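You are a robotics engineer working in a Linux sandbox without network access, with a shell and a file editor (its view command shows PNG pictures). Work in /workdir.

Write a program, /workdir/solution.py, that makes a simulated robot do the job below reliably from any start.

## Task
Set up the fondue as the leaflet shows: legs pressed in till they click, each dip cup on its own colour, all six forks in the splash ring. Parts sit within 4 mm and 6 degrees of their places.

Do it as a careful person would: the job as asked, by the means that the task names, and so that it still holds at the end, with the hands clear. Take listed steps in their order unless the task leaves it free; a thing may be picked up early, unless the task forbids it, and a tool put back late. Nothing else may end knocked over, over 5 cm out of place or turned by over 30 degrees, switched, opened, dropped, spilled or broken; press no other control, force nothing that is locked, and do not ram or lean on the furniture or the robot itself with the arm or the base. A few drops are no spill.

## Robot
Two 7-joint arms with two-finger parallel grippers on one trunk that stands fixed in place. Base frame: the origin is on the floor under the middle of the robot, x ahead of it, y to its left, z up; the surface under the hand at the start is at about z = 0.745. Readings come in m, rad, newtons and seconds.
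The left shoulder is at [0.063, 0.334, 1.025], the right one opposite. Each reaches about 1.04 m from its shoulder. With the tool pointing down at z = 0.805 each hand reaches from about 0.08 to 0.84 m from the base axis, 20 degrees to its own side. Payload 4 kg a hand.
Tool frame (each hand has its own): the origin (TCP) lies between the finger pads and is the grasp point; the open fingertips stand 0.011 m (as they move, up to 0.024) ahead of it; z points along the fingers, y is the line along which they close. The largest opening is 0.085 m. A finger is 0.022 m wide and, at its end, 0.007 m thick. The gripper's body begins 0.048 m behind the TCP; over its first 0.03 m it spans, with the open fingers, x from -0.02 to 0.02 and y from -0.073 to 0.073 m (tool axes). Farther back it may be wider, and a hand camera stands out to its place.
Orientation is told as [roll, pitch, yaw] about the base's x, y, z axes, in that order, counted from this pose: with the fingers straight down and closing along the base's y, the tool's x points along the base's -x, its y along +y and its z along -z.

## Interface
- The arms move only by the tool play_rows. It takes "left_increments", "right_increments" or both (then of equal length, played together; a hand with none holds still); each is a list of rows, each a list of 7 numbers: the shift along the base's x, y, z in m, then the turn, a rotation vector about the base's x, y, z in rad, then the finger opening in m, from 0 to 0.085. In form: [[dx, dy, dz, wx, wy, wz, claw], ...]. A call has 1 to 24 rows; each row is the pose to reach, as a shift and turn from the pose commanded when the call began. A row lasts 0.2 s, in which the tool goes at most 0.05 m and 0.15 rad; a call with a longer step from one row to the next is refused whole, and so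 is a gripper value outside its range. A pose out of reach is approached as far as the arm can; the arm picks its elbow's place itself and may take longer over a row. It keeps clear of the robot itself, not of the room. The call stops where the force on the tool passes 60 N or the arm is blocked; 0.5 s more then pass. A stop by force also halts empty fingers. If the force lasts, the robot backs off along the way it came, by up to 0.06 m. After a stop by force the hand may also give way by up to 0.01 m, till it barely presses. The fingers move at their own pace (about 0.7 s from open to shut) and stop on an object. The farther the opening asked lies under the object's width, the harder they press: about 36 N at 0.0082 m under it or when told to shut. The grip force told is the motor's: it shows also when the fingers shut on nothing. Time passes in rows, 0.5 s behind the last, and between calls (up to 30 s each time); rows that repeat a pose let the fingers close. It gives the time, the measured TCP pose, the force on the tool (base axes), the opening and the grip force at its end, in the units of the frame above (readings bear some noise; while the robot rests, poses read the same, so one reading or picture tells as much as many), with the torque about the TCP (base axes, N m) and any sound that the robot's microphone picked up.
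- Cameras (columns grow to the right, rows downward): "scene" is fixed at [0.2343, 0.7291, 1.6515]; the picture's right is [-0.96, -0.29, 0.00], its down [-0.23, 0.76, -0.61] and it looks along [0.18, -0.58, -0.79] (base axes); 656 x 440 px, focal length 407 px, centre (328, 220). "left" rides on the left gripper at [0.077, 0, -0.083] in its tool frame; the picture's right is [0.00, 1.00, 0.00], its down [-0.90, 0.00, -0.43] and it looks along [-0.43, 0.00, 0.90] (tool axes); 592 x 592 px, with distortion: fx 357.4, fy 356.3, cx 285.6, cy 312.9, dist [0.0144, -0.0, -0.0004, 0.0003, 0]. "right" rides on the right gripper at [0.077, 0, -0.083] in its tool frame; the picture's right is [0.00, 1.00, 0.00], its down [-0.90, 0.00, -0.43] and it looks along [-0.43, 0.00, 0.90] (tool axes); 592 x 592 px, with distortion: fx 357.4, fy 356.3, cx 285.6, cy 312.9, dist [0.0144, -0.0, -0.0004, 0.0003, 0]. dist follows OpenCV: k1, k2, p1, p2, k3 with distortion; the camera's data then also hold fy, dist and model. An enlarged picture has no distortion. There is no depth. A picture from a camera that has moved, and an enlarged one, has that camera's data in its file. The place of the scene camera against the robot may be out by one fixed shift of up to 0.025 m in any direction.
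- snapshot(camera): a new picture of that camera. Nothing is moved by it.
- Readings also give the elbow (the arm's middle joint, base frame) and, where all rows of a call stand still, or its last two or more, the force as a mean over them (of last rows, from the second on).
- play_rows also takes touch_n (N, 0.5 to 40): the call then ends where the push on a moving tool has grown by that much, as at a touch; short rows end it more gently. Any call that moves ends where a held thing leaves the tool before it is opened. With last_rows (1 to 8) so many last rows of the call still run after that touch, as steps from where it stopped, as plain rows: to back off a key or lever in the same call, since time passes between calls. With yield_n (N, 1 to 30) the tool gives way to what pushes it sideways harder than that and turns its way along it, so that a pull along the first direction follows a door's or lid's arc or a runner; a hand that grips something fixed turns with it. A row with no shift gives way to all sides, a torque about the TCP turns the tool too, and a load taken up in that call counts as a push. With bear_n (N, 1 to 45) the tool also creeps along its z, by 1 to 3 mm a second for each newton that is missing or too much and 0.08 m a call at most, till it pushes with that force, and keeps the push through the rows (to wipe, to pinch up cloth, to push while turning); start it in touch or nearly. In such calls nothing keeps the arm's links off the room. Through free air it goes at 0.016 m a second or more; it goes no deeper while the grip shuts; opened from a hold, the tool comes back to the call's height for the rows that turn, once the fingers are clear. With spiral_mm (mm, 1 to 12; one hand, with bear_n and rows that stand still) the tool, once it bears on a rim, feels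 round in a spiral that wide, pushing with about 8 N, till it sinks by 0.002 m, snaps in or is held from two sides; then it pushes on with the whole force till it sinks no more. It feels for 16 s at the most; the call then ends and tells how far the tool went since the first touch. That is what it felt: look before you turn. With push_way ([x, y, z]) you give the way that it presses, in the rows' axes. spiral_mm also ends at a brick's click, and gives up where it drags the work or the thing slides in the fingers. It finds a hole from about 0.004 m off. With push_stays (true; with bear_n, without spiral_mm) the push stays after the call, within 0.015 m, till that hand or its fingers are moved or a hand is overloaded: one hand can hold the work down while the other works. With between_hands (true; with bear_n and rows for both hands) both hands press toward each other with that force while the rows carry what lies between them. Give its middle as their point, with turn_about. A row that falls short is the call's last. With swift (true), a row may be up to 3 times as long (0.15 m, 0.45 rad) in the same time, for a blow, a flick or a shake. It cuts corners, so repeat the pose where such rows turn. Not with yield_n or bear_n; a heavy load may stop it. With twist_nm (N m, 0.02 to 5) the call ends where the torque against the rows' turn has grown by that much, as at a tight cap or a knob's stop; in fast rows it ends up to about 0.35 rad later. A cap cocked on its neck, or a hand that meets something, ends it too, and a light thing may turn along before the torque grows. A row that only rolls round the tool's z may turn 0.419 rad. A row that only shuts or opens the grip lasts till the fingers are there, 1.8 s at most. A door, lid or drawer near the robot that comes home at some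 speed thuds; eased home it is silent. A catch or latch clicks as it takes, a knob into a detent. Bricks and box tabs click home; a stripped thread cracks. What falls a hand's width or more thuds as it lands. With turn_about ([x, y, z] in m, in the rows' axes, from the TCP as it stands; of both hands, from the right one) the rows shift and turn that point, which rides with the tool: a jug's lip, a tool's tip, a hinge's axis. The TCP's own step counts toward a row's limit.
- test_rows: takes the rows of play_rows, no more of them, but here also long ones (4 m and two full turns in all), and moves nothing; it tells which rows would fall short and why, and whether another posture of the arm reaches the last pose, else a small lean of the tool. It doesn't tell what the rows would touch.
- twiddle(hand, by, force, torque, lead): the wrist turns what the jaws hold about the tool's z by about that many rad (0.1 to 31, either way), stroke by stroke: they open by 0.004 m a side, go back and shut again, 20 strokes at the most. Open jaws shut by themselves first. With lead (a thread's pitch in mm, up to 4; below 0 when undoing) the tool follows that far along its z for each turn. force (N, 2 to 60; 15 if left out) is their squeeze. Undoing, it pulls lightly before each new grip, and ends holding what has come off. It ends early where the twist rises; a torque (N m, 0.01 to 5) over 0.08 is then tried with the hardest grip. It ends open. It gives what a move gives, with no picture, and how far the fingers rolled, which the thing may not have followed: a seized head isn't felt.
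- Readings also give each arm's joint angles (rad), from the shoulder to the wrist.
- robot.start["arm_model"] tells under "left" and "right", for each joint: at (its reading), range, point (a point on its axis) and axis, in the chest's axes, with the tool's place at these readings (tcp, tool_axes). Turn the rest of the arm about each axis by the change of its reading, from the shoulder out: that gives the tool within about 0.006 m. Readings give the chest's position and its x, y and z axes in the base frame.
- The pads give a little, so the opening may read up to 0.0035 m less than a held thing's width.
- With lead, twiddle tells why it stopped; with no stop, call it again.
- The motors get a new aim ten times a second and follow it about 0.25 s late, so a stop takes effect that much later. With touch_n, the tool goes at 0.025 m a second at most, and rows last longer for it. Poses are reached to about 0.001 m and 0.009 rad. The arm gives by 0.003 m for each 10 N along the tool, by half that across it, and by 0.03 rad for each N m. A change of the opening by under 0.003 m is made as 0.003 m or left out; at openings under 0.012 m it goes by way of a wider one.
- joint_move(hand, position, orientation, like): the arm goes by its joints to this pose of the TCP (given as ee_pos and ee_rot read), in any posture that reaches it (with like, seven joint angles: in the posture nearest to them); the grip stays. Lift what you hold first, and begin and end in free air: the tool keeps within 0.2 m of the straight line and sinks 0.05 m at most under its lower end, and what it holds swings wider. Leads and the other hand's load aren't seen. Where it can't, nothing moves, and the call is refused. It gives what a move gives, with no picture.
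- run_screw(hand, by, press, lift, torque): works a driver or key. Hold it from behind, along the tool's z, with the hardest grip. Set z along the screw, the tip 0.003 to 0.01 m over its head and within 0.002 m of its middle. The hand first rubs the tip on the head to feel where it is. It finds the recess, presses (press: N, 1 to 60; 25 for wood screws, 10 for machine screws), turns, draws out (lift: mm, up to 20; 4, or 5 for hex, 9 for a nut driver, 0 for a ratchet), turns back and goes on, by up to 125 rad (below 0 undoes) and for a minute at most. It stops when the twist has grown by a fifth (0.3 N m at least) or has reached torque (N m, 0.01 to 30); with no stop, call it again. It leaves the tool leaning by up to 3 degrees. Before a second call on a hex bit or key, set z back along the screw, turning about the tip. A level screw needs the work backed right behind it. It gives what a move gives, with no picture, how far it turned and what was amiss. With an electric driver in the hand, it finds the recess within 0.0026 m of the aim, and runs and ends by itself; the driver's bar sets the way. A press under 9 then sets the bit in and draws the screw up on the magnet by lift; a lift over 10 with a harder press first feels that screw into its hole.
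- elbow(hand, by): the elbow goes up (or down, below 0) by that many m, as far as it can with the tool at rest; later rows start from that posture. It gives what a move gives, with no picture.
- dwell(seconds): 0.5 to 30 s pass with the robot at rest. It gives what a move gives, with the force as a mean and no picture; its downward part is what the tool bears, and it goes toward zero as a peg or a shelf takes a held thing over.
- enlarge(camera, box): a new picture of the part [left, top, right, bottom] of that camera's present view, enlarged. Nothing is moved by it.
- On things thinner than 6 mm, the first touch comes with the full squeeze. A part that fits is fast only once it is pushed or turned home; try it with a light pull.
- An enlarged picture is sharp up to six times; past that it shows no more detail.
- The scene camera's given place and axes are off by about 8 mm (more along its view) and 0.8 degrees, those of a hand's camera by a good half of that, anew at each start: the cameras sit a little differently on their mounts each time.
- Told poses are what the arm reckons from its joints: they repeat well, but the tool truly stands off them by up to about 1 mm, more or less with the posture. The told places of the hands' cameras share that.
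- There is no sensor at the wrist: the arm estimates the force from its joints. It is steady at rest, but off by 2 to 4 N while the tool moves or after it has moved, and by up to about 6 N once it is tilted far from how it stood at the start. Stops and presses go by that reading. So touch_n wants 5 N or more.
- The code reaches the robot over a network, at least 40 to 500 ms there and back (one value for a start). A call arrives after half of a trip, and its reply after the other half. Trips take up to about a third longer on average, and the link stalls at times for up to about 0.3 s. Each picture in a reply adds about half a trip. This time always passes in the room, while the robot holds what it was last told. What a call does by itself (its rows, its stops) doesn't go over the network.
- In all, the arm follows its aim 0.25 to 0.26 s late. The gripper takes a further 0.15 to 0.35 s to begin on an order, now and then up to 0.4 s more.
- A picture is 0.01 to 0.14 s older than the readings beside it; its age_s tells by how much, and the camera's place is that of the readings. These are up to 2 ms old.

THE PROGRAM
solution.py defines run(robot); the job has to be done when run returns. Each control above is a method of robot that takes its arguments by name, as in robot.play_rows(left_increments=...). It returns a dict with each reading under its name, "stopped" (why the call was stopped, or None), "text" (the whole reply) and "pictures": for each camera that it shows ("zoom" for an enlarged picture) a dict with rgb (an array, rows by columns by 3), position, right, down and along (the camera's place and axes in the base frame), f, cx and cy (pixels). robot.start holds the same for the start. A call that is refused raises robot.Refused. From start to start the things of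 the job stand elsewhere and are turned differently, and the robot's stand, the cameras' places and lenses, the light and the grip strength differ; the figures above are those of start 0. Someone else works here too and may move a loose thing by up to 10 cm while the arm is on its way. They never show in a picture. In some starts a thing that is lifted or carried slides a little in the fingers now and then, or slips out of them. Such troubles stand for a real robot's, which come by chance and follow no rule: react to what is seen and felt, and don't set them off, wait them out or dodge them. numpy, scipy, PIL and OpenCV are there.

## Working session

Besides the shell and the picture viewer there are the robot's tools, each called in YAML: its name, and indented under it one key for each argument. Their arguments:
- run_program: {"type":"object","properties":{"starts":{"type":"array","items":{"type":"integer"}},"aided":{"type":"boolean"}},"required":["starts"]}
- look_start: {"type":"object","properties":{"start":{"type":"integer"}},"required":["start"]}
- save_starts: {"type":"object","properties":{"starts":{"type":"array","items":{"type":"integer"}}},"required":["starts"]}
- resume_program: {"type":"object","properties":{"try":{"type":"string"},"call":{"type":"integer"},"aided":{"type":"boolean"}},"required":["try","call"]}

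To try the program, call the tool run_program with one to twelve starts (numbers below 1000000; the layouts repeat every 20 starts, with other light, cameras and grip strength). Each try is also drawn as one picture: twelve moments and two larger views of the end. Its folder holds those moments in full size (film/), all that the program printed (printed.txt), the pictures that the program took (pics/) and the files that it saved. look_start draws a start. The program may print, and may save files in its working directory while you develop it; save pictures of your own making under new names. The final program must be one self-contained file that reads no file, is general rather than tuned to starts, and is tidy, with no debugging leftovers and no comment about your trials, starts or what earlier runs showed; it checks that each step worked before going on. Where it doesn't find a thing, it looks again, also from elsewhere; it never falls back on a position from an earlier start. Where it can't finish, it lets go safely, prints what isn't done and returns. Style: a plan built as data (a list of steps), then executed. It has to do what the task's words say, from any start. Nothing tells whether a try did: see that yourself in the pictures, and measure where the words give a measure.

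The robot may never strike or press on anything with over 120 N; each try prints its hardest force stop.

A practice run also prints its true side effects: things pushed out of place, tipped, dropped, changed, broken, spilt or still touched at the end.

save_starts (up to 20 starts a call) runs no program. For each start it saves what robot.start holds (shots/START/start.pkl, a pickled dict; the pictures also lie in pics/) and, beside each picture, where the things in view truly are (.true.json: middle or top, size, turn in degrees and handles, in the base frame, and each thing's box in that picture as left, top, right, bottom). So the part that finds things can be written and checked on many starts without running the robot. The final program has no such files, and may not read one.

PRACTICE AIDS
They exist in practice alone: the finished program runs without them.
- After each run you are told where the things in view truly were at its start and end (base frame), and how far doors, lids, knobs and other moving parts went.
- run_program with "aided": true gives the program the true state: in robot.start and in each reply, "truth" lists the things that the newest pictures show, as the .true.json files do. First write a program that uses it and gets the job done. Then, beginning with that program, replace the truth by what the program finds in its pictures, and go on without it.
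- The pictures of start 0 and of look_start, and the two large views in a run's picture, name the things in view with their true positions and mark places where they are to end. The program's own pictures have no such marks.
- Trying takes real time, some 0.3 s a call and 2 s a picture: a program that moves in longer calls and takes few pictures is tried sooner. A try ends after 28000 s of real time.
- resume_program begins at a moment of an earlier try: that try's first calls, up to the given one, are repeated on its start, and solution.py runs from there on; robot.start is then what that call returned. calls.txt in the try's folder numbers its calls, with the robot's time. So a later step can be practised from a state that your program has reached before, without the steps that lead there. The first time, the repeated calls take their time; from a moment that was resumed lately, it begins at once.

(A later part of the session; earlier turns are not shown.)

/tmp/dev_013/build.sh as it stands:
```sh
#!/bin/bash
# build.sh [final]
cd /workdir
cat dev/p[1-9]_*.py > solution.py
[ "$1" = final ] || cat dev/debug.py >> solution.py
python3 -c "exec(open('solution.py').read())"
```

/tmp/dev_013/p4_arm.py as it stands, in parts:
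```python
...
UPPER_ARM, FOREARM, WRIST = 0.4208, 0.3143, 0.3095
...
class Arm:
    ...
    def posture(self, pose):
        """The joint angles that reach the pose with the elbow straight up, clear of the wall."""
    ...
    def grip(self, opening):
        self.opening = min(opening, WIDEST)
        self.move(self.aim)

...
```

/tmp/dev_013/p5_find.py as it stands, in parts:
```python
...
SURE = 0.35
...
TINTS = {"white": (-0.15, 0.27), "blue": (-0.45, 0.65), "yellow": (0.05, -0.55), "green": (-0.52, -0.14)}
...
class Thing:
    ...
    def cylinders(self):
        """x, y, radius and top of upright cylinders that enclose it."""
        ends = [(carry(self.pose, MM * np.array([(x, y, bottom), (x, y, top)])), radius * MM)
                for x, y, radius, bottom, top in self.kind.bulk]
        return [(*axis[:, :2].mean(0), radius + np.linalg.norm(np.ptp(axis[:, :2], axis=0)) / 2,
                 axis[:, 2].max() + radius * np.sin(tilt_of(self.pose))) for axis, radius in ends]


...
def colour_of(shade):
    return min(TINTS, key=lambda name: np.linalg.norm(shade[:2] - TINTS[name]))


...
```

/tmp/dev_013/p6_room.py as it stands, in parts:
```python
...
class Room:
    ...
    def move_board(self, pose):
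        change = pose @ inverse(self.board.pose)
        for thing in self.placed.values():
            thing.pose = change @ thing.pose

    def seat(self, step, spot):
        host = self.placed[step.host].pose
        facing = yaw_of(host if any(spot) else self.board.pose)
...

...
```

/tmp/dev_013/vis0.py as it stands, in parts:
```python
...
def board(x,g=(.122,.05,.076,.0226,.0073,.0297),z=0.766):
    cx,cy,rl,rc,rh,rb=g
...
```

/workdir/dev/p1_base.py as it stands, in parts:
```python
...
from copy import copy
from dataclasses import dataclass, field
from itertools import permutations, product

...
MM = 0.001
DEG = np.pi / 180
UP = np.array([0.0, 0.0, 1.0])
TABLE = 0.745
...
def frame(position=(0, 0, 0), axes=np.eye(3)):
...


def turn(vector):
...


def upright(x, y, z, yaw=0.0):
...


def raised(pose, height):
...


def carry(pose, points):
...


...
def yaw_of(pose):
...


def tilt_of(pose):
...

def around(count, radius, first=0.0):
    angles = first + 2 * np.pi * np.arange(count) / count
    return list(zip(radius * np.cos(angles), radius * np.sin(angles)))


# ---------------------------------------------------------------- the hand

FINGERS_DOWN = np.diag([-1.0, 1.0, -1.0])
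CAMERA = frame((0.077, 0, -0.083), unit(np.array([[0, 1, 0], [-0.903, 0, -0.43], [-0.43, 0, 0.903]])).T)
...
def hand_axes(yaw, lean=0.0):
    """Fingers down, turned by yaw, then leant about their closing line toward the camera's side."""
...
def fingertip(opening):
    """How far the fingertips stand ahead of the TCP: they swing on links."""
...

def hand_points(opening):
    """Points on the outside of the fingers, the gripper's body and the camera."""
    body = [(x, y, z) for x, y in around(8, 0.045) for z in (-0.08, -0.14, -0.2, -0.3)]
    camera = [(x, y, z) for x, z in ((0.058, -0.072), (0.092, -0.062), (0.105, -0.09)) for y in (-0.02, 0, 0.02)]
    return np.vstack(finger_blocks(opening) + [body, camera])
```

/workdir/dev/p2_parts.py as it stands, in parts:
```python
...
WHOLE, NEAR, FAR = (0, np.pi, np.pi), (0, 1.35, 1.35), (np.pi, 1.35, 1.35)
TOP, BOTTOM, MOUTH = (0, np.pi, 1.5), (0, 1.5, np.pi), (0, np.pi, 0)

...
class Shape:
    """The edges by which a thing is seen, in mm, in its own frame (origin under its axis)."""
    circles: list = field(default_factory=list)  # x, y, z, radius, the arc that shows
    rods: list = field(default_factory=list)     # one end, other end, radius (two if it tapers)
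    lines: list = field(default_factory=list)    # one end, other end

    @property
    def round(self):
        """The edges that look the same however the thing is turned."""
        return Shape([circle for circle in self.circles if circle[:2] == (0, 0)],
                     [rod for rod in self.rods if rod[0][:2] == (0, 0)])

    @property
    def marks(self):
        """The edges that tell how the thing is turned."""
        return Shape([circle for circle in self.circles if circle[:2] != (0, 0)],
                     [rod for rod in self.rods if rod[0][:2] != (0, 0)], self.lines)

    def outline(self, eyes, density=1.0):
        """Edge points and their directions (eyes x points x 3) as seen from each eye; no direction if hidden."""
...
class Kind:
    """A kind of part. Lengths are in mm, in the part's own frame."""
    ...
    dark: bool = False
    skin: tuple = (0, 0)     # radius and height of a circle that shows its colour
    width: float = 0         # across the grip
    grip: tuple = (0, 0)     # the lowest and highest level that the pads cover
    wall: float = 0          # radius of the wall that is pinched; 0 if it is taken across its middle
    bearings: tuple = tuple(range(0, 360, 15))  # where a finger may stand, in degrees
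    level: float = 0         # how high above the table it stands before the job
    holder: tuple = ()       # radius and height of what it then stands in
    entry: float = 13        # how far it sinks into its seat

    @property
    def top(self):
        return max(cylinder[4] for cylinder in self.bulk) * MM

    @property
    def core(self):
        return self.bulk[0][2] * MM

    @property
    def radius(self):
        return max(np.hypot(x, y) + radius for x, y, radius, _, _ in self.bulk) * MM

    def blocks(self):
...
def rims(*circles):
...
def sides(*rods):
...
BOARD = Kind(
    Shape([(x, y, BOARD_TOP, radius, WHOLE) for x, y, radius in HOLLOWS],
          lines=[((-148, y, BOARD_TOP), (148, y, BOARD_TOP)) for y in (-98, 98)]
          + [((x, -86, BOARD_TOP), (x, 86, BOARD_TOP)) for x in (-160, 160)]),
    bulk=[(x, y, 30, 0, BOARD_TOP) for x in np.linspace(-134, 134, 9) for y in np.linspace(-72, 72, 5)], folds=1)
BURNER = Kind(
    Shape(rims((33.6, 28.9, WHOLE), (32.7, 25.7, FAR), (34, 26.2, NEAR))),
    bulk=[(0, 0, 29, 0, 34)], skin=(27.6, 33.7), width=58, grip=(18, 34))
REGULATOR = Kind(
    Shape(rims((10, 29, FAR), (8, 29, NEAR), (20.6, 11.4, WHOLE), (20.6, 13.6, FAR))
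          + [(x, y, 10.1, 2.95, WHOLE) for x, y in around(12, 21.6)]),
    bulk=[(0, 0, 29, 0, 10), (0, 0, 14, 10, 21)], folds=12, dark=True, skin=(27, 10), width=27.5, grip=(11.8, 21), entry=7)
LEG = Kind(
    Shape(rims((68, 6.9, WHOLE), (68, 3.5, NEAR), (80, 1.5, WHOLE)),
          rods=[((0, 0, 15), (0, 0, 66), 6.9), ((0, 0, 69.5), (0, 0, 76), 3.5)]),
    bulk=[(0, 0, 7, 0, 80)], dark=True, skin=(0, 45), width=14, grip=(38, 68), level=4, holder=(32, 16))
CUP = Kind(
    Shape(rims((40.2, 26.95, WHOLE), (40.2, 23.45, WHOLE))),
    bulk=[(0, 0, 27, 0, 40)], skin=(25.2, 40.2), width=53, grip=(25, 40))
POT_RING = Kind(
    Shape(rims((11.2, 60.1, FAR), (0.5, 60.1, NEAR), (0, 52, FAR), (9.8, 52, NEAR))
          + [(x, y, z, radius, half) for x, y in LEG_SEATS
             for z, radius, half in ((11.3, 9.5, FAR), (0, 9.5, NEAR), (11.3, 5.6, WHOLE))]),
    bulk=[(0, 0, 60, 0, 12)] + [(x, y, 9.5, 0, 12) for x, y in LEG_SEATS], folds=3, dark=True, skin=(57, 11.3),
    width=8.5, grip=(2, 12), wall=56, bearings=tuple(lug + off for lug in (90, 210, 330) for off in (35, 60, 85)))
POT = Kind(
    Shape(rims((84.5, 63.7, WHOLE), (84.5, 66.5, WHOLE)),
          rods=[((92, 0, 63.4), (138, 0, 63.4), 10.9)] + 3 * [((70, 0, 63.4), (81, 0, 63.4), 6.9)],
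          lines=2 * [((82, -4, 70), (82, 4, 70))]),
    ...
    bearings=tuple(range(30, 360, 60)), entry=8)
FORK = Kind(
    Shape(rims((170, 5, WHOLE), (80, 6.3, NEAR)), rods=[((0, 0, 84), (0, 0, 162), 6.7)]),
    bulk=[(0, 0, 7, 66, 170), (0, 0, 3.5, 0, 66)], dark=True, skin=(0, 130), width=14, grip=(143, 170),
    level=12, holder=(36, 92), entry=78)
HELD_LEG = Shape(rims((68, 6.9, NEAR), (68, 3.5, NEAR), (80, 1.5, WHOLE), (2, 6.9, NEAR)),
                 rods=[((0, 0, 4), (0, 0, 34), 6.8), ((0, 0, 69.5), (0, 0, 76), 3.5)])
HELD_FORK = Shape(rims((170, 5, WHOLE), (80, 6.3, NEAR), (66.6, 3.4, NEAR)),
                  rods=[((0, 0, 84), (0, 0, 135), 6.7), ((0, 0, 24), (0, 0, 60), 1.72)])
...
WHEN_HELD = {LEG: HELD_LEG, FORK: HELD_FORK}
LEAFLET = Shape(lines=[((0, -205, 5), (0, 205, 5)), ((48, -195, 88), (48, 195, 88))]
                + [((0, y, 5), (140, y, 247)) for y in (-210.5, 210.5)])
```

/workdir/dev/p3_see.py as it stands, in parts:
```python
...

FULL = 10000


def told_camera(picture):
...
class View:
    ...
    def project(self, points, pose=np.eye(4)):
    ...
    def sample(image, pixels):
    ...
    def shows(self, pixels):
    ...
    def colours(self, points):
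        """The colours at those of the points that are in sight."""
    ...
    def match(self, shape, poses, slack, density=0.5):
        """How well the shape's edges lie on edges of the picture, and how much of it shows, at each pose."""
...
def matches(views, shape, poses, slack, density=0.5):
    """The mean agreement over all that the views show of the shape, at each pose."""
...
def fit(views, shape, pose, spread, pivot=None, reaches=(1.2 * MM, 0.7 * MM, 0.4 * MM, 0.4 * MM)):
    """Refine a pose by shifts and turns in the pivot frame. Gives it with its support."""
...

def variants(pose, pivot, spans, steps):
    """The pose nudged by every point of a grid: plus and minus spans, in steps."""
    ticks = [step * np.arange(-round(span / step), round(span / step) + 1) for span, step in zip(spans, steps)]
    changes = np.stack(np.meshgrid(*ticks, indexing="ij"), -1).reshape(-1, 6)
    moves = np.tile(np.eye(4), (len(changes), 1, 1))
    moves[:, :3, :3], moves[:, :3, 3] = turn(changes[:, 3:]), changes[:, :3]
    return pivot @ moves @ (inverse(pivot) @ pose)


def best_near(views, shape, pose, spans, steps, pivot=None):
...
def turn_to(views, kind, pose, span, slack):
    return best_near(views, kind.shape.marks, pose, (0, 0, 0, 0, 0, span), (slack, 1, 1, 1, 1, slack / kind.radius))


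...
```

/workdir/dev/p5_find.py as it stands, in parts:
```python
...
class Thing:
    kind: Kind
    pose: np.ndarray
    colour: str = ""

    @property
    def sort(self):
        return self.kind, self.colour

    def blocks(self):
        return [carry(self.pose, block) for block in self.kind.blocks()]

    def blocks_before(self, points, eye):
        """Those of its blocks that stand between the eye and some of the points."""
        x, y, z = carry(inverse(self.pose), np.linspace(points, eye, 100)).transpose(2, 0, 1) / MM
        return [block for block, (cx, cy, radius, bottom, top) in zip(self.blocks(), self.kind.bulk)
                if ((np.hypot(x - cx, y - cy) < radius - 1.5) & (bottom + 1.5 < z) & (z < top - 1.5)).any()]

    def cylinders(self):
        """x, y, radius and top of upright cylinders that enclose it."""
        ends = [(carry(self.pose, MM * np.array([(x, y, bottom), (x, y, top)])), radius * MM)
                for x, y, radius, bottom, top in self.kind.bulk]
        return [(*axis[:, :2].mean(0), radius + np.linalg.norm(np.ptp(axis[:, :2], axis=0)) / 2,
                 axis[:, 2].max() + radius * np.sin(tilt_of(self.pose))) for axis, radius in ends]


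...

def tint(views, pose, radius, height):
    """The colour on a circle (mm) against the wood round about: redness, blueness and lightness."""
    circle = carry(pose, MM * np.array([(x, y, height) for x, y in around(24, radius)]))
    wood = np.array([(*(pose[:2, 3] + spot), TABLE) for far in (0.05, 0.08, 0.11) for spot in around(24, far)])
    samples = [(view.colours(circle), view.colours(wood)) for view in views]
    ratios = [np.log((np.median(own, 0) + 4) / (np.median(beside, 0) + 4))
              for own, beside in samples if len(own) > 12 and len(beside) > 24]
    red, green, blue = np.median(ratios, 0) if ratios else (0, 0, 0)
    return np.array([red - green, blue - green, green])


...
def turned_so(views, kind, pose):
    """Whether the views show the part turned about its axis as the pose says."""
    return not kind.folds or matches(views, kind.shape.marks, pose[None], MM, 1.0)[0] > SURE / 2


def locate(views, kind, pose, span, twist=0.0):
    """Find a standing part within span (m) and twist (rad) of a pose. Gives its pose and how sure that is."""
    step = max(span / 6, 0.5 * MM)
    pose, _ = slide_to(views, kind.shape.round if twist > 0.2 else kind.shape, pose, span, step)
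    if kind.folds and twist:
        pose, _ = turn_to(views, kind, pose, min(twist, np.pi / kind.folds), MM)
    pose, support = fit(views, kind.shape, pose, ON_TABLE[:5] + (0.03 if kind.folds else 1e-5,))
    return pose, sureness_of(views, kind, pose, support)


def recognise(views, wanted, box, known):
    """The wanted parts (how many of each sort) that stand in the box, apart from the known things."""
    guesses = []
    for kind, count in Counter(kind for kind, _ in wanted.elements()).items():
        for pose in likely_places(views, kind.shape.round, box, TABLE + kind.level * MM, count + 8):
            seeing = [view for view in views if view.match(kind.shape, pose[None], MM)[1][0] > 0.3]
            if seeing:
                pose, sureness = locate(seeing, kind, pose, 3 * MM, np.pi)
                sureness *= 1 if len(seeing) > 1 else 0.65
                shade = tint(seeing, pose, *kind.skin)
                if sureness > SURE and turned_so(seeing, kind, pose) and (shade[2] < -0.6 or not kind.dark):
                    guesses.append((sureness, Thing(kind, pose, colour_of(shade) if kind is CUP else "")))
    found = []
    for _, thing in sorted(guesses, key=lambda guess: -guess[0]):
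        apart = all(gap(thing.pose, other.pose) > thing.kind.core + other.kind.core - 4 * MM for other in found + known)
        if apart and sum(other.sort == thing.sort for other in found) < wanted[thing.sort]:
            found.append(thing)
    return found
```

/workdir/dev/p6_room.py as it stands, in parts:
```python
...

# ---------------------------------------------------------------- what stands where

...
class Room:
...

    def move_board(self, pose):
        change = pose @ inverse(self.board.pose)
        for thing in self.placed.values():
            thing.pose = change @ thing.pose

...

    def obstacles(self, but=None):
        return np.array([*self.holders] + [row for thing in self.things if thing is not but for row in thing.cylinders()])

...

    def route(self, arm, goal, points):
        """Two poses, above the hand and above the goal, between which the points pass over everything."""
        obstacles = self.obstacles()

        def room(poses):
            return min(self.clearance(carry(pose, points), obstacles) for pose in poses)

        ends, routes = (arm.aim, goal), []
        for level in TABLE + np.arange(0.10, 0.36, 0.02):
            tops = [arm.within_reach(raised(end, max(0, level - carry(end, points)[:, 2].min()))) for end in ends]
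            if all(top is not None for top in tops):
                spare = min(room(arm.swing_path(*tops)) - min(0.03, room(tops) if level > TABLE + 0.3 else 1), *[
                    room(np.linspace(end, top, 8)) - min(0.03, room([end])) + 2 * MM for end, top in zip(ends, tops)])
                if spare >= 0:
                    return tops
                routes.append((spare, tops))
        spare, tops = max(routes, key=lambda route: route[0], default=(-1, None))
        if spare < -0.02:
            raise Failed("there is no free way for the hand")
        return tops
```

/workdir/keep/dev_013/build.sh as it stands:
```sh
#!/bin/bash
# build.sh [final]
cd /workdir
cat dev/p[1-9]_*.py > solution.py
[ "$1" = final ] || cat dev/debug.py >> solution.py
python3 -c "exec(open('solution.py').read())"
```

```bash
cd /workdir && python3 - <<'EOF'
# ---- p1
p='dev/p1_base.py'; s=open(p).read()
s=s.replace("from dataclasses import dataclass, field\n","from dataclasses import dataclass, field, replace\nfrom functools import lru_cache\n")
s=s.replace('''def hand_points(opening):
    """Points on the outside of the fingers, the gripper's body and the camera."""
    body = [(x, y, z) for x, y in around(8, 0.045) for z in (-0.08, -0.14, -0.2, -0.3)]
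''','''@lru_cache(maxsize=None)
def hand_points(opening):
    """Points on the outside of the fingers, the gripper's body, the wrist and the camera."""
    body = [(x, y, z) for z in np.arange(-0.08, -0.35, -0.03) for x, y in around(8, 0.045)]
''')
s=s.replace('''def around(count, radius, first=0.0):
    angles = first + 2 * np.pi * np.arange(count) / count
    return list(zip(radius * np.cos(angles), radius * np.sin(angles)))
''','''def around(count, radius, first=0.0):
    angles = first + 2 * np.pi * np.arange(count) / count
    return list(zip(radius * np.cos(angles), radius * np.sin(angles)))


def turns(count):
    return [upright(0, 0, 0, 2 * np.pi * index / count) for index in range(count)]
''')
open(p,'w').write(s)

# ---- p2
p='dev/p2_parts.py'; s=open(p).read()
s=s.replace('''    entry: float = 13        # how far it sinks into its seat
''','''    entry: float = 13        # how far it sinks into its seat
    in_hand: Shape = None    # its edges as the hand that holds it sees them, if they differ
    all_round: Shape = None  # its edges from any side, should it fall
    holds: tuple = ()        # levels at which it can then be taken, each with its width there
    lies_at: float = 90      # its tilt when it lies on its side, in degrees
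''')
s=s.replace('''    @property
    def radius(self):''','''    @property
    def middle(self):
        return frame((0, 0, np.mean(self.bulk[0][3:]) * MM))

    @property
    def radius(self):''')
s=s[:s.index('BURNER = Kind(')]+'''BURNER = Kind(
    Shape(rims((33.6, 28.9, WHOLE), (32.7, 25.7, FAR), (34, 26.2, NEAR))),
    bulk=[(0, 0, 29, 0, 34)], skin=(27.6, 33.7), width=58, grip=(18, 34), holds=((22, 58), (12, 58)),
    all_round=Shape(rims((33.6, 28.9, TOP), (33.4, 26, MOUTH), (0.3, 28.7, BOTTOM)), sides((3, 31, 28.9))))
REGULATOR = Kind(
    Shape(rims((10, 29, FAR), (8, 29, NEAR), (20.6, 11.4, WHOLE), (20.6, 13.6, FAR))
          + [(x, y, 10.1, 2.95, WHOLE) for x, y in around(12, 21.6)]),
    bulk=[(0, 0, 29, 0, 10), (0, 0, 14, 10, 21)], folds=12, dark=True, skin=(27, 10),
    width=27.5, grip=(11.8, 21), entry=7, holds=((6, 58),),
    all_round=Shape(rims((10, 29, TOP), (0, 29, BOTTOM), (20.6, 13.6, MOUTH), (20.6, 11.4, MOUTH), (0, 11.4, BASE))))
LEG = Kind(
    Shape(rims((68, 6.9, WHOLE), (68, 3.5, NEAR), (80, 1.5, WHOLE)), sides((15, 66, 6.9), (69.5, 76, 3.5))),
    bulk=[(0, 0, 7, 0, 68), (0, 0, 3.5, 68, 80)], dark=True, skin=(0, 45),
    width=14, grip=(38, 68), level=4, holder=(30, 15.5), holds=((52, 14), (34, 14), (14, 14)),
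    in_hand=Shape(rims((68, 6.9, NEAR), (68, 3.5, NEAR), (80, 1.5, WHOLE), (2, 6.9, NEAR)),
                  sides((4, 34, 6.8), (69.5, 76, 3.5))),
    all_round=Shape(rims((68, 6.9, TOP), (1, 6.6, BOTTOM), (80, 1.5, TOP)), sides((4, 66, 6.9), (69.5, 76, 3.5))))
CUP = Kind(
    Shape(rims((40.2, 26.95, WHOLE), (40.2, 23.45, WHOLE))),
    bulk=[(0, 0, 27, 0, 40)], skin=(25.2, 40.2), width=53, grip=(25, 40), holds=((30, 52), (12, 45)), lies_at=83,
    all_round=Shape(rims((40.2, 26.95, TOP), (40.2, 23.45, MOUTH), (0, 21.7, BOTTOM)),
                    sides((2, 14, 21.9), (18, 38, 22.4, 26.5))))
'''+s[s.index('POT_RING = Kind('):s.index('FORK = Kind(')]+'''FORK = Kind(
    Shape(rims((170, 5, WHOLE), (80, 6.3, NEAR)), sides((84, 162, 6.7))),
    bulk=[(0, 0, 7, 78, 170), (0, 0, 3.5, 0, 78)], dark=True, skin=(0, 130),
    width=14, grip=(143, 170), level=12, holder=(34, 92), entry=78, holds=((145, 14), (120, 14), (95, 14), (50, 3.5)),
    in_hand=Shape(rims((170, 5, WHOLE), (80, 6.3, NEAR), (66.6, 3.4, NEAR)), sides((84, 135, 6.7), (24, 60, 1.72))),
    all_round=Shape(rims((170, 5, TOP), (80, 6.3, BOTTOM)), sides((84, 162, 6.7), (68, 78, 3.4), (24, 64, 1.72))))
'''+s[s.index('LEAFLET = Shape'):]
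s=s.replace("TOP, BOTTOM, MOUTH = (0, np.pi, 1.5), (0, 1.5, np.pi), (0, np.pi, 0)","TOP, BOTTOM, MOUTH, BASE = (0, np.pi, 1.5), (0, 1.5, np.pi), (0, np.pi, 0), (0, 0, np.pi)")
open(p,'w').write(s)

# ---- p3
p='dev/p3_see.py'; s=open(p).read()
s=s.replace('''def variants(pose''','''def better_fit(views, shape, expected, found, *limits):
    """The fit that starts from the expected pose, unless the one from the found pose is plainly better."""
    first, second = (fit(views, shape, start, *limits) for start in (expected, found))
    return second if second[1] > first[1] + 0.05 else first


def variants(pose''')
s=s.replace('''    return best_near(views, kind.shape.marks, pose, (0, 0, 0, 0, 0, span), (slack, 1, 1, 1, 1, slack / kind.radius))
''','''    """The pose turned so that its marks fit best; unchanged if no turn is plainly better."""
    marks = kind.shape.marks
    turned, score = best_near(views, marks, pose, (0, 0, 0, 0, 0, span), (slack, 1, 1, 1, 1, slack / kind.radius))
    return turned if score > max(FAINT_MARKS, matches(views, marks, pose[None], 0.6 * slack)[0] + 0.03) else pose
''')
s=s.replace("FULL = 10000\n","FULL = 10000\nFAINT_MARKS = 0.1\n")
open(p,'w').write(s.rstrip()+'\n')

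# ---- p4
p='dev/p4_arm.py'; s=open(p).read()
open(p,'w').write('\n\n'+s.strip()+'\n')

# ---- p5
p='dev/p5_find.py'; s=open(p).read()
s=s.replace('''    colour: str = ""

    @property
    def sort(self):
        return self.kind, self.colour
''','''    colour: str = ""
    sureness: float = 1.0

    @property
    def sort(self):
        return self.kind, self.colour

    @property
    def middle(self):
        return (self.pose @ self.kind.middle)[:3, 3]

    @property
    def fallen(self):
        return tilt_of(self.pose) > 10 * DEG
''')
s=s.replace('''def tint(views''','''def wood_round(place):
    return np.array([(*(place[:2] + spot), TABLE) for far in (0.05, 0.08, 0.11) for spot in around(24, far)])


def tint(views''')
s=s.replace('''    wood = np.array([(*(pose[:2, 3] + spot), TABLE) for far in (0.05, 0.08, 0.11) for spot in around(24, far)])
    samples = [(view.colours(circle), view.colours(wood)) for view in views]''','''    samples = [(view.colours(circle), view.colours(wood_round(pose[:3, 3]))) for view in views]''')
s=s.replace("MM, 1.0)[0] > SURE / 2","MM, 1.0)[0] > FAINT_MARKS")
s=s.replace("        pose, _ = turn_to(views, kind","        pose = turn_to(views, kind")
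s=s.replace('''guesses.append((sureness, Thing(kind, pose, colour_of(shade) if kind is CUP else "")))''','''guesses.append(Thing(kind, pose, colour_of(shade) if kind is CUP else "", sureness))''')
s=s.replace("for _, thing in sorted(guesses, key=lambda guess: -guess[0]):","for thing in sorted(guesses, key=lambda thing: -thing.sureness):")
open(p,'w').write('\n\n'+s.strip()+'\n')
EOF
cat > dev/p5b_stray.py <<'EOF'


# ---------------------------------------------------------------- finding a part that has fallen

# The search for its pose narrows in rounds: slack (mm), poses kept, tries round each.
SEARCH_ROUNDS = ((3, 320, 80), (2.5, 80, 80), (2, 24, 150), (1.5, 12, 250), (1, 8, 400), (0.7, 4, 500))


def painted(view, sort, wood):
    """A mask of the pixels that have the colour of this sort of part, given points on the bare wood."""
    kind, colour = sort
    bare = view.colours(wood)
    if not len(bare):
        return np.zeros_like(view.clear)
    red, green, blue = np.moveaxis(np.log((view.image.clip(0) + 4) / (np.median(bare, 0) + 4)), 2, 0)
    tints = {**TINTS, "wood": (0, 0)}
    nearest = np.argmin([np.hypot(red - green - a, blue - green - b) for a, b in tints.values()], 0)
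    named = {name: nearest == index for index, name in enumerate(tints)}
    black = (named["wood"] | named["white"]) & (green < -0.75)
    return view.clear * (black if kind.dark else named[colour or "white"] & ~black)


def coloured_places(views, sort, box, count):
    """The points over the box (x0, x1, y0, y1) where the views agree on a lump of the part's colour and size."""
    step, size = 4 * MM, min(sort[0].core, 0.02)
    grid = np.moveaxis(np.mgrid[box[0]:box[1]:step, box[2]:box[3]:step, TABLE - step:TABLE + 0.125:step], 0, -1)
    seen, hits = np.zeros((2, *grid.shape[:3]), np.float32)
    for view in views:
        mask = painted(view, sort, grid[::5, ::5, 1])
        for level in range(2, grid.shape[2]):
            pixels = view.project(grid[:, :, level])
            seen[:, :, level] += view.sample(view.clear, pixels)
            hits[:, :, level] += view.sample(mask, pixels)
    solid = (hits / (seen + 0.7)) ** 3
    score = gaussian_filter(solid, 0.6 * size / step) - gaussian_filter(solid, 1.5 * size / step)
    peaks = np.flatnonzero(score == maximum_filter(score, 15))
    return list(grid.reshape(-1, 3)[peaks[np.argsort(-score.ravel()[peaks])[:count]]])


def tipped(kind, middle, yaw, tilt):
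    """The part's pose with its middle at that point, tilted toward the yaw."""
    return upright(*middle, yaw) @ frame(axes=turn((0, tilt, 0))) @ inverse(kind.middle)


def lowest(kind, poses):
    """The height of the part's lowest point."""
    slant = np.hypot(poses[..., 0, 2], poses[..., 1, 2])
    levels = [z * poses[..., 2, 2] - radius * slant for _, _, z, radius, _ in kind.all_round.circles]
    return poses[..., 2, 3] + MM * np.min(levels, 0)


def evidence(views, masks, kind, poses, slack):
    """How much speaks for each pose: edges where the part has them, and its colour in between."""
    _, _, radius, bottom, top = kind.bulk[0]
    body = MM * np.array([(x, y, z) for z in np.linspace(bottom + 4, top - 4, 5) for x, y in around(4, 0.7 * radius, z)])
    body = body @ poses[:, :3, :3].transpose(0, 2, 1) + poses[:, None, :3, 3]
    total = np.zeros(len(poses))
    for view, mask in zip(views, masks):
        score, share = view.match(kind.all_round, poses, slack, 0.35)
        pixels = view.project(body)
        coloured = view.sample(mask, pixels) - 0.6 * view.sample(view.clear, pixels)
        total += score - 0.25 * share + 0.4 * coloured.mean(1)
    return total


def however_it_lies(views, sort, place):
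    """The part of this sort in the pose that best explains what the views show round a place."""
    kind, colour = sort
    views = [view for view in views if view.shows(view.project(place + 0.03 * np.array([*np.eye(3), *-np.eye(3)]))).any()]
    masks = [painted(view, sort, wood_round(place)) for view in views]
    middle, lever = kind.middle, max(kind.core, np.ptp(kind.bulk[0][3:]) / 2 * MM)
    end_over_end = middle @ frame(axes=turn((np.pi, 0, 0))) @ inverse(middle)
    random = np.random.default_rng(0)
    poses = np.array([tipped(kind, place, yaw * DEG, tilt * DEG)
                      for tilt in (0, 30, 60, 83, 90, 120, 150, 180) for yaw in range(0, 360, 9)])
    for number, (slack, keep, count) in enumerate(SEARCH_ROUNDS):
        if number == 3:
            poses = np.vstack([poses[:keep // 2], poses[:keep // 2] @ end_over_end])
        spread = slack * MM * (1 if number else 2.5) * np.array([1, 1, np.sqrt(lever / kind.core)])
        jolts = np.tile(np.eye(4), (count, 1, 1))
        jolts[1:, :3, :3] = turn(random.normal(0, 0.6 * slack * MM / lever, (count - 1, 3)))
        jolts[1:, :3, 3] = random.normal(0, spread, (count - 1, 3))
        tries = poses[:keep, None] @ middle @ jolts @ inverse(middle)
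        tries[..., 2, 3] += np.maximum(0, TABLE - lowest(kind, tries))
        scores = evidence(views, masks, kind, tries.reshape(-1, 4, 4), slack * MM).reshape(keep, count)
        poses = tries[np.arange(keep), scores.argmax(1)][np.argsort(-scores.max(1))]
    pose, support = fit(views, kind.all_round, poses[0], (2 * MM, 2 * MM, 2 * MM, 0.05, 0.05, 1e-5), poses[0] @ middle)
    pose = tipped(kind, (pose @ middle)[:3, 3], np.arctan2(pose[1, 2], pose[0, 2]), tilt_of(pose))
    return Thing(kind, pose, colour, support)
EOF
python3 - <<'EOF'
p='/workdir/dev/p6_room.py'; s=open(p).read()
head=s[:s.index('# ---------------------------------------------------------------- what stands where')]
route=s[s.index('    def route('):]
mid=s[s.index('    def move_board('):s.index('    def obstacles(')]
new='\n\n'+head.strip()+'''


# ---------------------------------------------------------------- ways to hold a part

@dataclass
class Grasp:
    pose: np.ndarray  # of the tool in the part's frame
    width: float      # of the part between the pads
    opening: float    # of the fingers before and after
    cost: float = 0.0

    @property
    def hand(self):
        return hand_points(self.opening)


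@dataclass
class Move:
    """A part, who takes it and how, and where it is set down."""
    cost: float = np.inf
    thing: Thing = None
    arm: Arm = None
    grasp: Grasp = None
    goal: np.ndarray = None


def hover_height(kind):
    return kind.entry * MM + 0.025


def look_height(kind):
    return kind.top - kind.grip[0] * MM + 0.04


def lift_height(kind):
    return max(kind.top + 0.02, 0.06)


def tool_on(contact, axes, width, depth):
    """The tool's pose with its fingertips that deep past the contact point."""
    return frame(contact - axes[:, 2] * (fingertip(width) - depth), axes)


def usual_grasps(kind):
    """The grasps from above on a standing part, with the pads on its grip."""
    grasps, width = [], kind.width * MM
    bearings = DEG * np.array(kind.bearings if kind.folds else [0])
    for lean, bearing, flip in product(DEG * np.array([0, 10, -10, 20, -20, 30]), bearings, (1, -1) if kind.wall else (1,)):
        contact = MM * np.array([kind.wall * np.cos(bearing), kind.wall * np.sin(bearing), np.mean(kind.grip)])
        depth = (np.ptp(kind.grip) / 2 * MM - 0.011 * abs(np.sin(lean))) / np.cos(lean)
        tool = tool_on(contact, hand_axes(bearing + flip * np.pi / 2, lean), width, depth)
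        handle_out_of_sight = 1 - np.cos(yaw_of(tool)) if kind.folds == 1 else 0
        grasps.append(Grasp(tool, width, width + 0.02, abs(lean) * (8 if kind.wall else 2.5) + handle_out_of_sight))
    return grasps


def rescue_grasps(kind, holds):
    """The grasps across a round part's axis from any direction, for one that has fallen or is hemmed in."""
    grasps = []
    for (rank, (level, width)), lean, depth, slack in product(
            enumerate(MM * np.array(holds)), DEG * np.arange(0, 360, 15), MM * np.array([9, 5, 1, -3.5]), (7 * MM, 3 * MM)):
        bite = depth * abs(np.sin(lean)) + 0.011 * abs(np.cos(lean))
        if bite > 4 * MM:
            tool = tool_on(level * UP, hand_axes(0, lean), width, depth)
            cost = 0.5 * rank + 150 * (9 * MM - depth) + 400 * (7 * MM - slack)
            grasps.append(Grasp(tool, width, max(width, kind.width * MM) + 2 * slack, cost))
    return grasps


# ---------------------------------------------------------------- what stands where

WALL_BESIDE_BOARD = 0.58
TRUNK_FRONT = 0.12
REACH_ACROSS = 0.27  # how far past the board's middle a hand stays clear of the other arm
FAR_OFF, FAR_TURNED = 3.5 * MM, 5 * DEG


class Room:
    """The board with what has been put on it, the loose parts and what else is in the way."""

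    def __init__(self, board):
        self.board = Thing(BOARD, board)
        self.placed = {"board": self.board}
        self.loose, self.holders, self.seat_colours = [], set(), {}
        x, self.middle = board[:2, 3]
        self.wall = self.middle - WALL_BESIDE_BOARD
        self.table = (x - 0.24, x + 0.46, self.wall, self.middle + 0.64)
        self.leaflet = upright(x + 0.27, self.middle, TABLE)

    @property
    def things(self):
        return [*self.placed.values(), *self.loose]

    def known_blocks(self):
        """Convex blocks round the leaflet and the parts that are accounted for."""
        leaflet = [(x, y, z) for x, z in ((0.006, 0.01), (0.155, 0.27), (0.17, 0.01)) for y in (-0.215, 0.215)]
        parts = [block for thing in self.things if thing is not self.board for block in thing.blocks()]
        return parts + [carry(self.leaflet, leaflet)]

'''+mid+'''    def in_holder(self, thing):
        return any(np.linalg.norm(thing.pose[:2, 3] - holder[:2]) < 4 * MM for holder in self.holders)

    def obstacles(self, but=None):
        return np.array([*self.holders] + [row for thing in self.things if thing is not but for row in thing.cylinders()])

    def clearances(self, points, obstacles):
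        """How far each point stays from the obstacles, the leaflet, the wall and the robot's trunk."""
        beside = np.linalg.norm(points[:, None, :2] - obstacles[:, :2], axis=2) - obstacles[:, 2]
        x, y, z = carry(inverse(self.leaflet), points).T
        leaflet = np.max([z * np.sin(30 * DEG) - x * np.cos(30 * DEG), np.abs(y) - 0.215, z - 0.27], 0)
        return np.min([np.maximum(beside, points[:, None, 2] - obstacles[:, 3]).min(1, initial=1.0), leaflet,
                       points[:, 1] - self.wall, points[:, 0] - TRUNK_FRONT], 0)

    def clearance(self, points, obstacles):
        return self.clearances(points, obstacles).min()

    def within_side(self, arm, points):
        return (arm.side * (self.middle - points[..., 1])).max() < REACH_ACROSS

    def awkwardness(self, arm, tool, rise, hand, obstacles):
        """The cost of coming down from rise above to this pose; infinite if it cannot be done."""
        points = carry(tool, hand)
        if tool[2, 2] > -0.45 or abs(tool[2, 1]) > 0.3 or points[:, 2].min() < TABLE + MM:
            return np.inf
        ease = min(arm.ease(tool), arm.ease(raised(tool, rise)))
        if ease < 0 or not self.within_side(arm, carry(tool, [(0, 0, 0), (0, 0, -WRIST)])):
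            return np.inf
        room = self.clearance(points, obstacles[obstacles[:, 3] > points[:, 2].min() - 0.7 * MM])
        if room < 0.7 * MM:
            return np.inf
        crossing = max(0, -arm.side * tool[1, 3] - 0.1)
        roll = abs(arm.posture(tool)[6] - arm.posture(arm.aim)[6])
        return (8 * max(0, 1 - room / 0.02) ** 2 + 1.5 * max(0, 1 - ease / 0.3) ** 2 + 12 * crossing + 0.25 * roll
                + 15 * abs(tool[2, 1]) + 6 * max(0, tool[2, 2] + 0.7))

    def best_goal(self, arm, kind, grasp, goals, obstacles):
        """The handiest of the goals (each a cost and a pose) for a part that is held so, with its whole cost."""
        return min(((cost + self.awkwardness(arm, goal @ grasp.pose, hover_height(kind), grasp.hand, obstacles), goal)
                    for cost, goal in goals), key=lambda option: option[0])

    def best_move(self, arms, thing, grasps, rolls, goals, obstacles, tried=()):
        """The cheapest move to one of the goals, unlike the tried ones. Each grasp may be turned by the rolls."""
        picks = []
        for (index, grasp), roll, arm in product(enumerate(grasps), rolls, arms):
            tool = thing.pose @ roll @ grasp.pose
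            if tool[2, 2] < 0 and abs(tool[2, 1]) < 0.3:
                cost = grasp.cost + self.awkwardness(arm, tool, lift_height(thing.kind), grasp.hand, obstacles)
                cost += sum(2 * max(0, 1 - np.abs(tool - before).max()) for used, before in tried if used is arm)
                picks.append((cost, index, arm, roll))
        best, ends = Move(), {}
        for cost, index, arm, roll in sorted(picks, key=lambda pick: pick[0]):
            if cost >= best.cost:
                break
            grasp = grasps[index]
            if (index, arm) not in ends:
                ends[index, arm] = self.best_goal(arm, thing.kind, grasp, goals, obstacles)
            more, goal = ends[index, arm]
            if cost + more < best.cost:
                best = Move(cost + more, thing, arm, replace(grasp, pose=roll @ grasp.pose), goal @ inverse(roll))
        return best

    def move_to_seat(self, arms, thing, seat, obstacles, tried=()):
        """The best move straight into the seat. Of the parts that have fallen, only legs and forks can make it."""
        kind = thing.kind
        goals = [(0, seat @ turned) for turned in turns(kind.folds or 24)]
        if thing.fallen:
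            grasps = rescue_grasps(kind, kind.holds[:1]) if kind.holder else []
        else:
            grasps = usual_grasps(kind)
        return self.best_move(arms, thing, grasps, turns(1 if kind.folds else 24), goals, obstacles, tried)

    def move_to_open(self, arms, thing, seat, obstacles, tried):
        """The best move to an open spot: to stand the part up there, or else to lay it ready for that."""
        kind = thing.kind
        grasps = rescue_grasps(kind, kind.holds)

        def onward(thing, spot, tried=()):
            if kind.holder:
                return self.move_to_seat(arms, thing, seat, obstacles, tried)
            standing = [(0, upright(*spot, TABLE) @ turned) for turned in turns(12)]
            return self.best_move(arms, thing, grasps, turns(24), standing, obstacles, tried)

        for spot in self.open_spots(thing, obstacles):
            move = Move() if kind.holder else onward(thing, spot, tried)
            if move.cost == np.inf:
                lying = []
                for yaw in DEG * np.arange(0, 360, 45):
                    pose = tipped(kind, (*spot, 0), yaw, kind.lies_at * DEG)
                    pose = raised(pose, TABLE - lowest(kind, pose))
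                    cost = onward(Thing(kind, pose), spot).cost
                    lying += [(cost, pose @ turned) for turned in turns(2)]
                move = self.best_move(arms, thing, grasps, turns(24), lying, obstacles, tried)
            if move.cost < np.inf:
                return move
        return Move()

    def open_spots(self, thing, obstacles):
        """The three best places on the bare table: with room round them, in easy reach and near the thing."""
        near_edge = self.table[0] + 0.04
        x, y = np.mgrid[near_edge + 0.1:0.72:0.02, self.middle - 0.46:self.middle + 0.52:0.02]
        points = np.stack([x.ravel(), y.ravel(), np.full(x.size, TABLE)], 1)
        room = self.clearances(points, obstacles + (0, 0, 0, 1)).reshape(x.shape)
        score = np.minimum(room, 0.12) - 0.05 * np.hypot(x - thing.middle[0], y - thing.middle[1]) - 0.1 * abs(x - 0.48)
        peaks = np.flatnonzero((score == maximum_filter(score, 7)) & (room > thing.kind.radius + 0.03))
        return points[peaks[np.argsort(-score.ravel()[peaks])[:3]], :2]

'''+route
open(p,'w').write(new)
EOF
```

```text
(no output)
```

```bash
cd /workdir; ls; ls dev keep; wc -l dev/p*.py; cat dev/build.sh
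```

```text
dev
keep
pics
runs
shots
solution.py
start0
dev:
build.sh
crop.py
debug.py
det.py
drops.py
geo0.py
lg.sh
meas.py
mot0.py
mot1.py
mount0.pkl
p1_base.py
p2_parts.py
p3_see.py
p4_arm.py
p5_find.py
p5b_stray.py
p6_room.py
p7_job.py
plansim.py
shapefit.py
sheet.py
stats.py
strays.py
tv.py
vis0.py
x_survey.py

keep:
dev_013
  131 dev/p1_base.py
  159 dev/p2_parts.py
  208 dev/p3_see.py
  133 dev/p4_arm.py
  167 dev/p5_find.py
   89 dev/p5b_stray.py
  298 dev/p6_room.py
  372 dev/p7_job.py
   48 dev/plansim.py
 1605 total
#!/bin/bash
# build.sh [final]
cd /workdir
cat $(LC_ALL=C ls dev/p[1-9]*.py) > solution.py
[ "$1" = final ] || cat dev/debug.py >> solution.py
python3 -c "exec(open('solution.py').read())"
```

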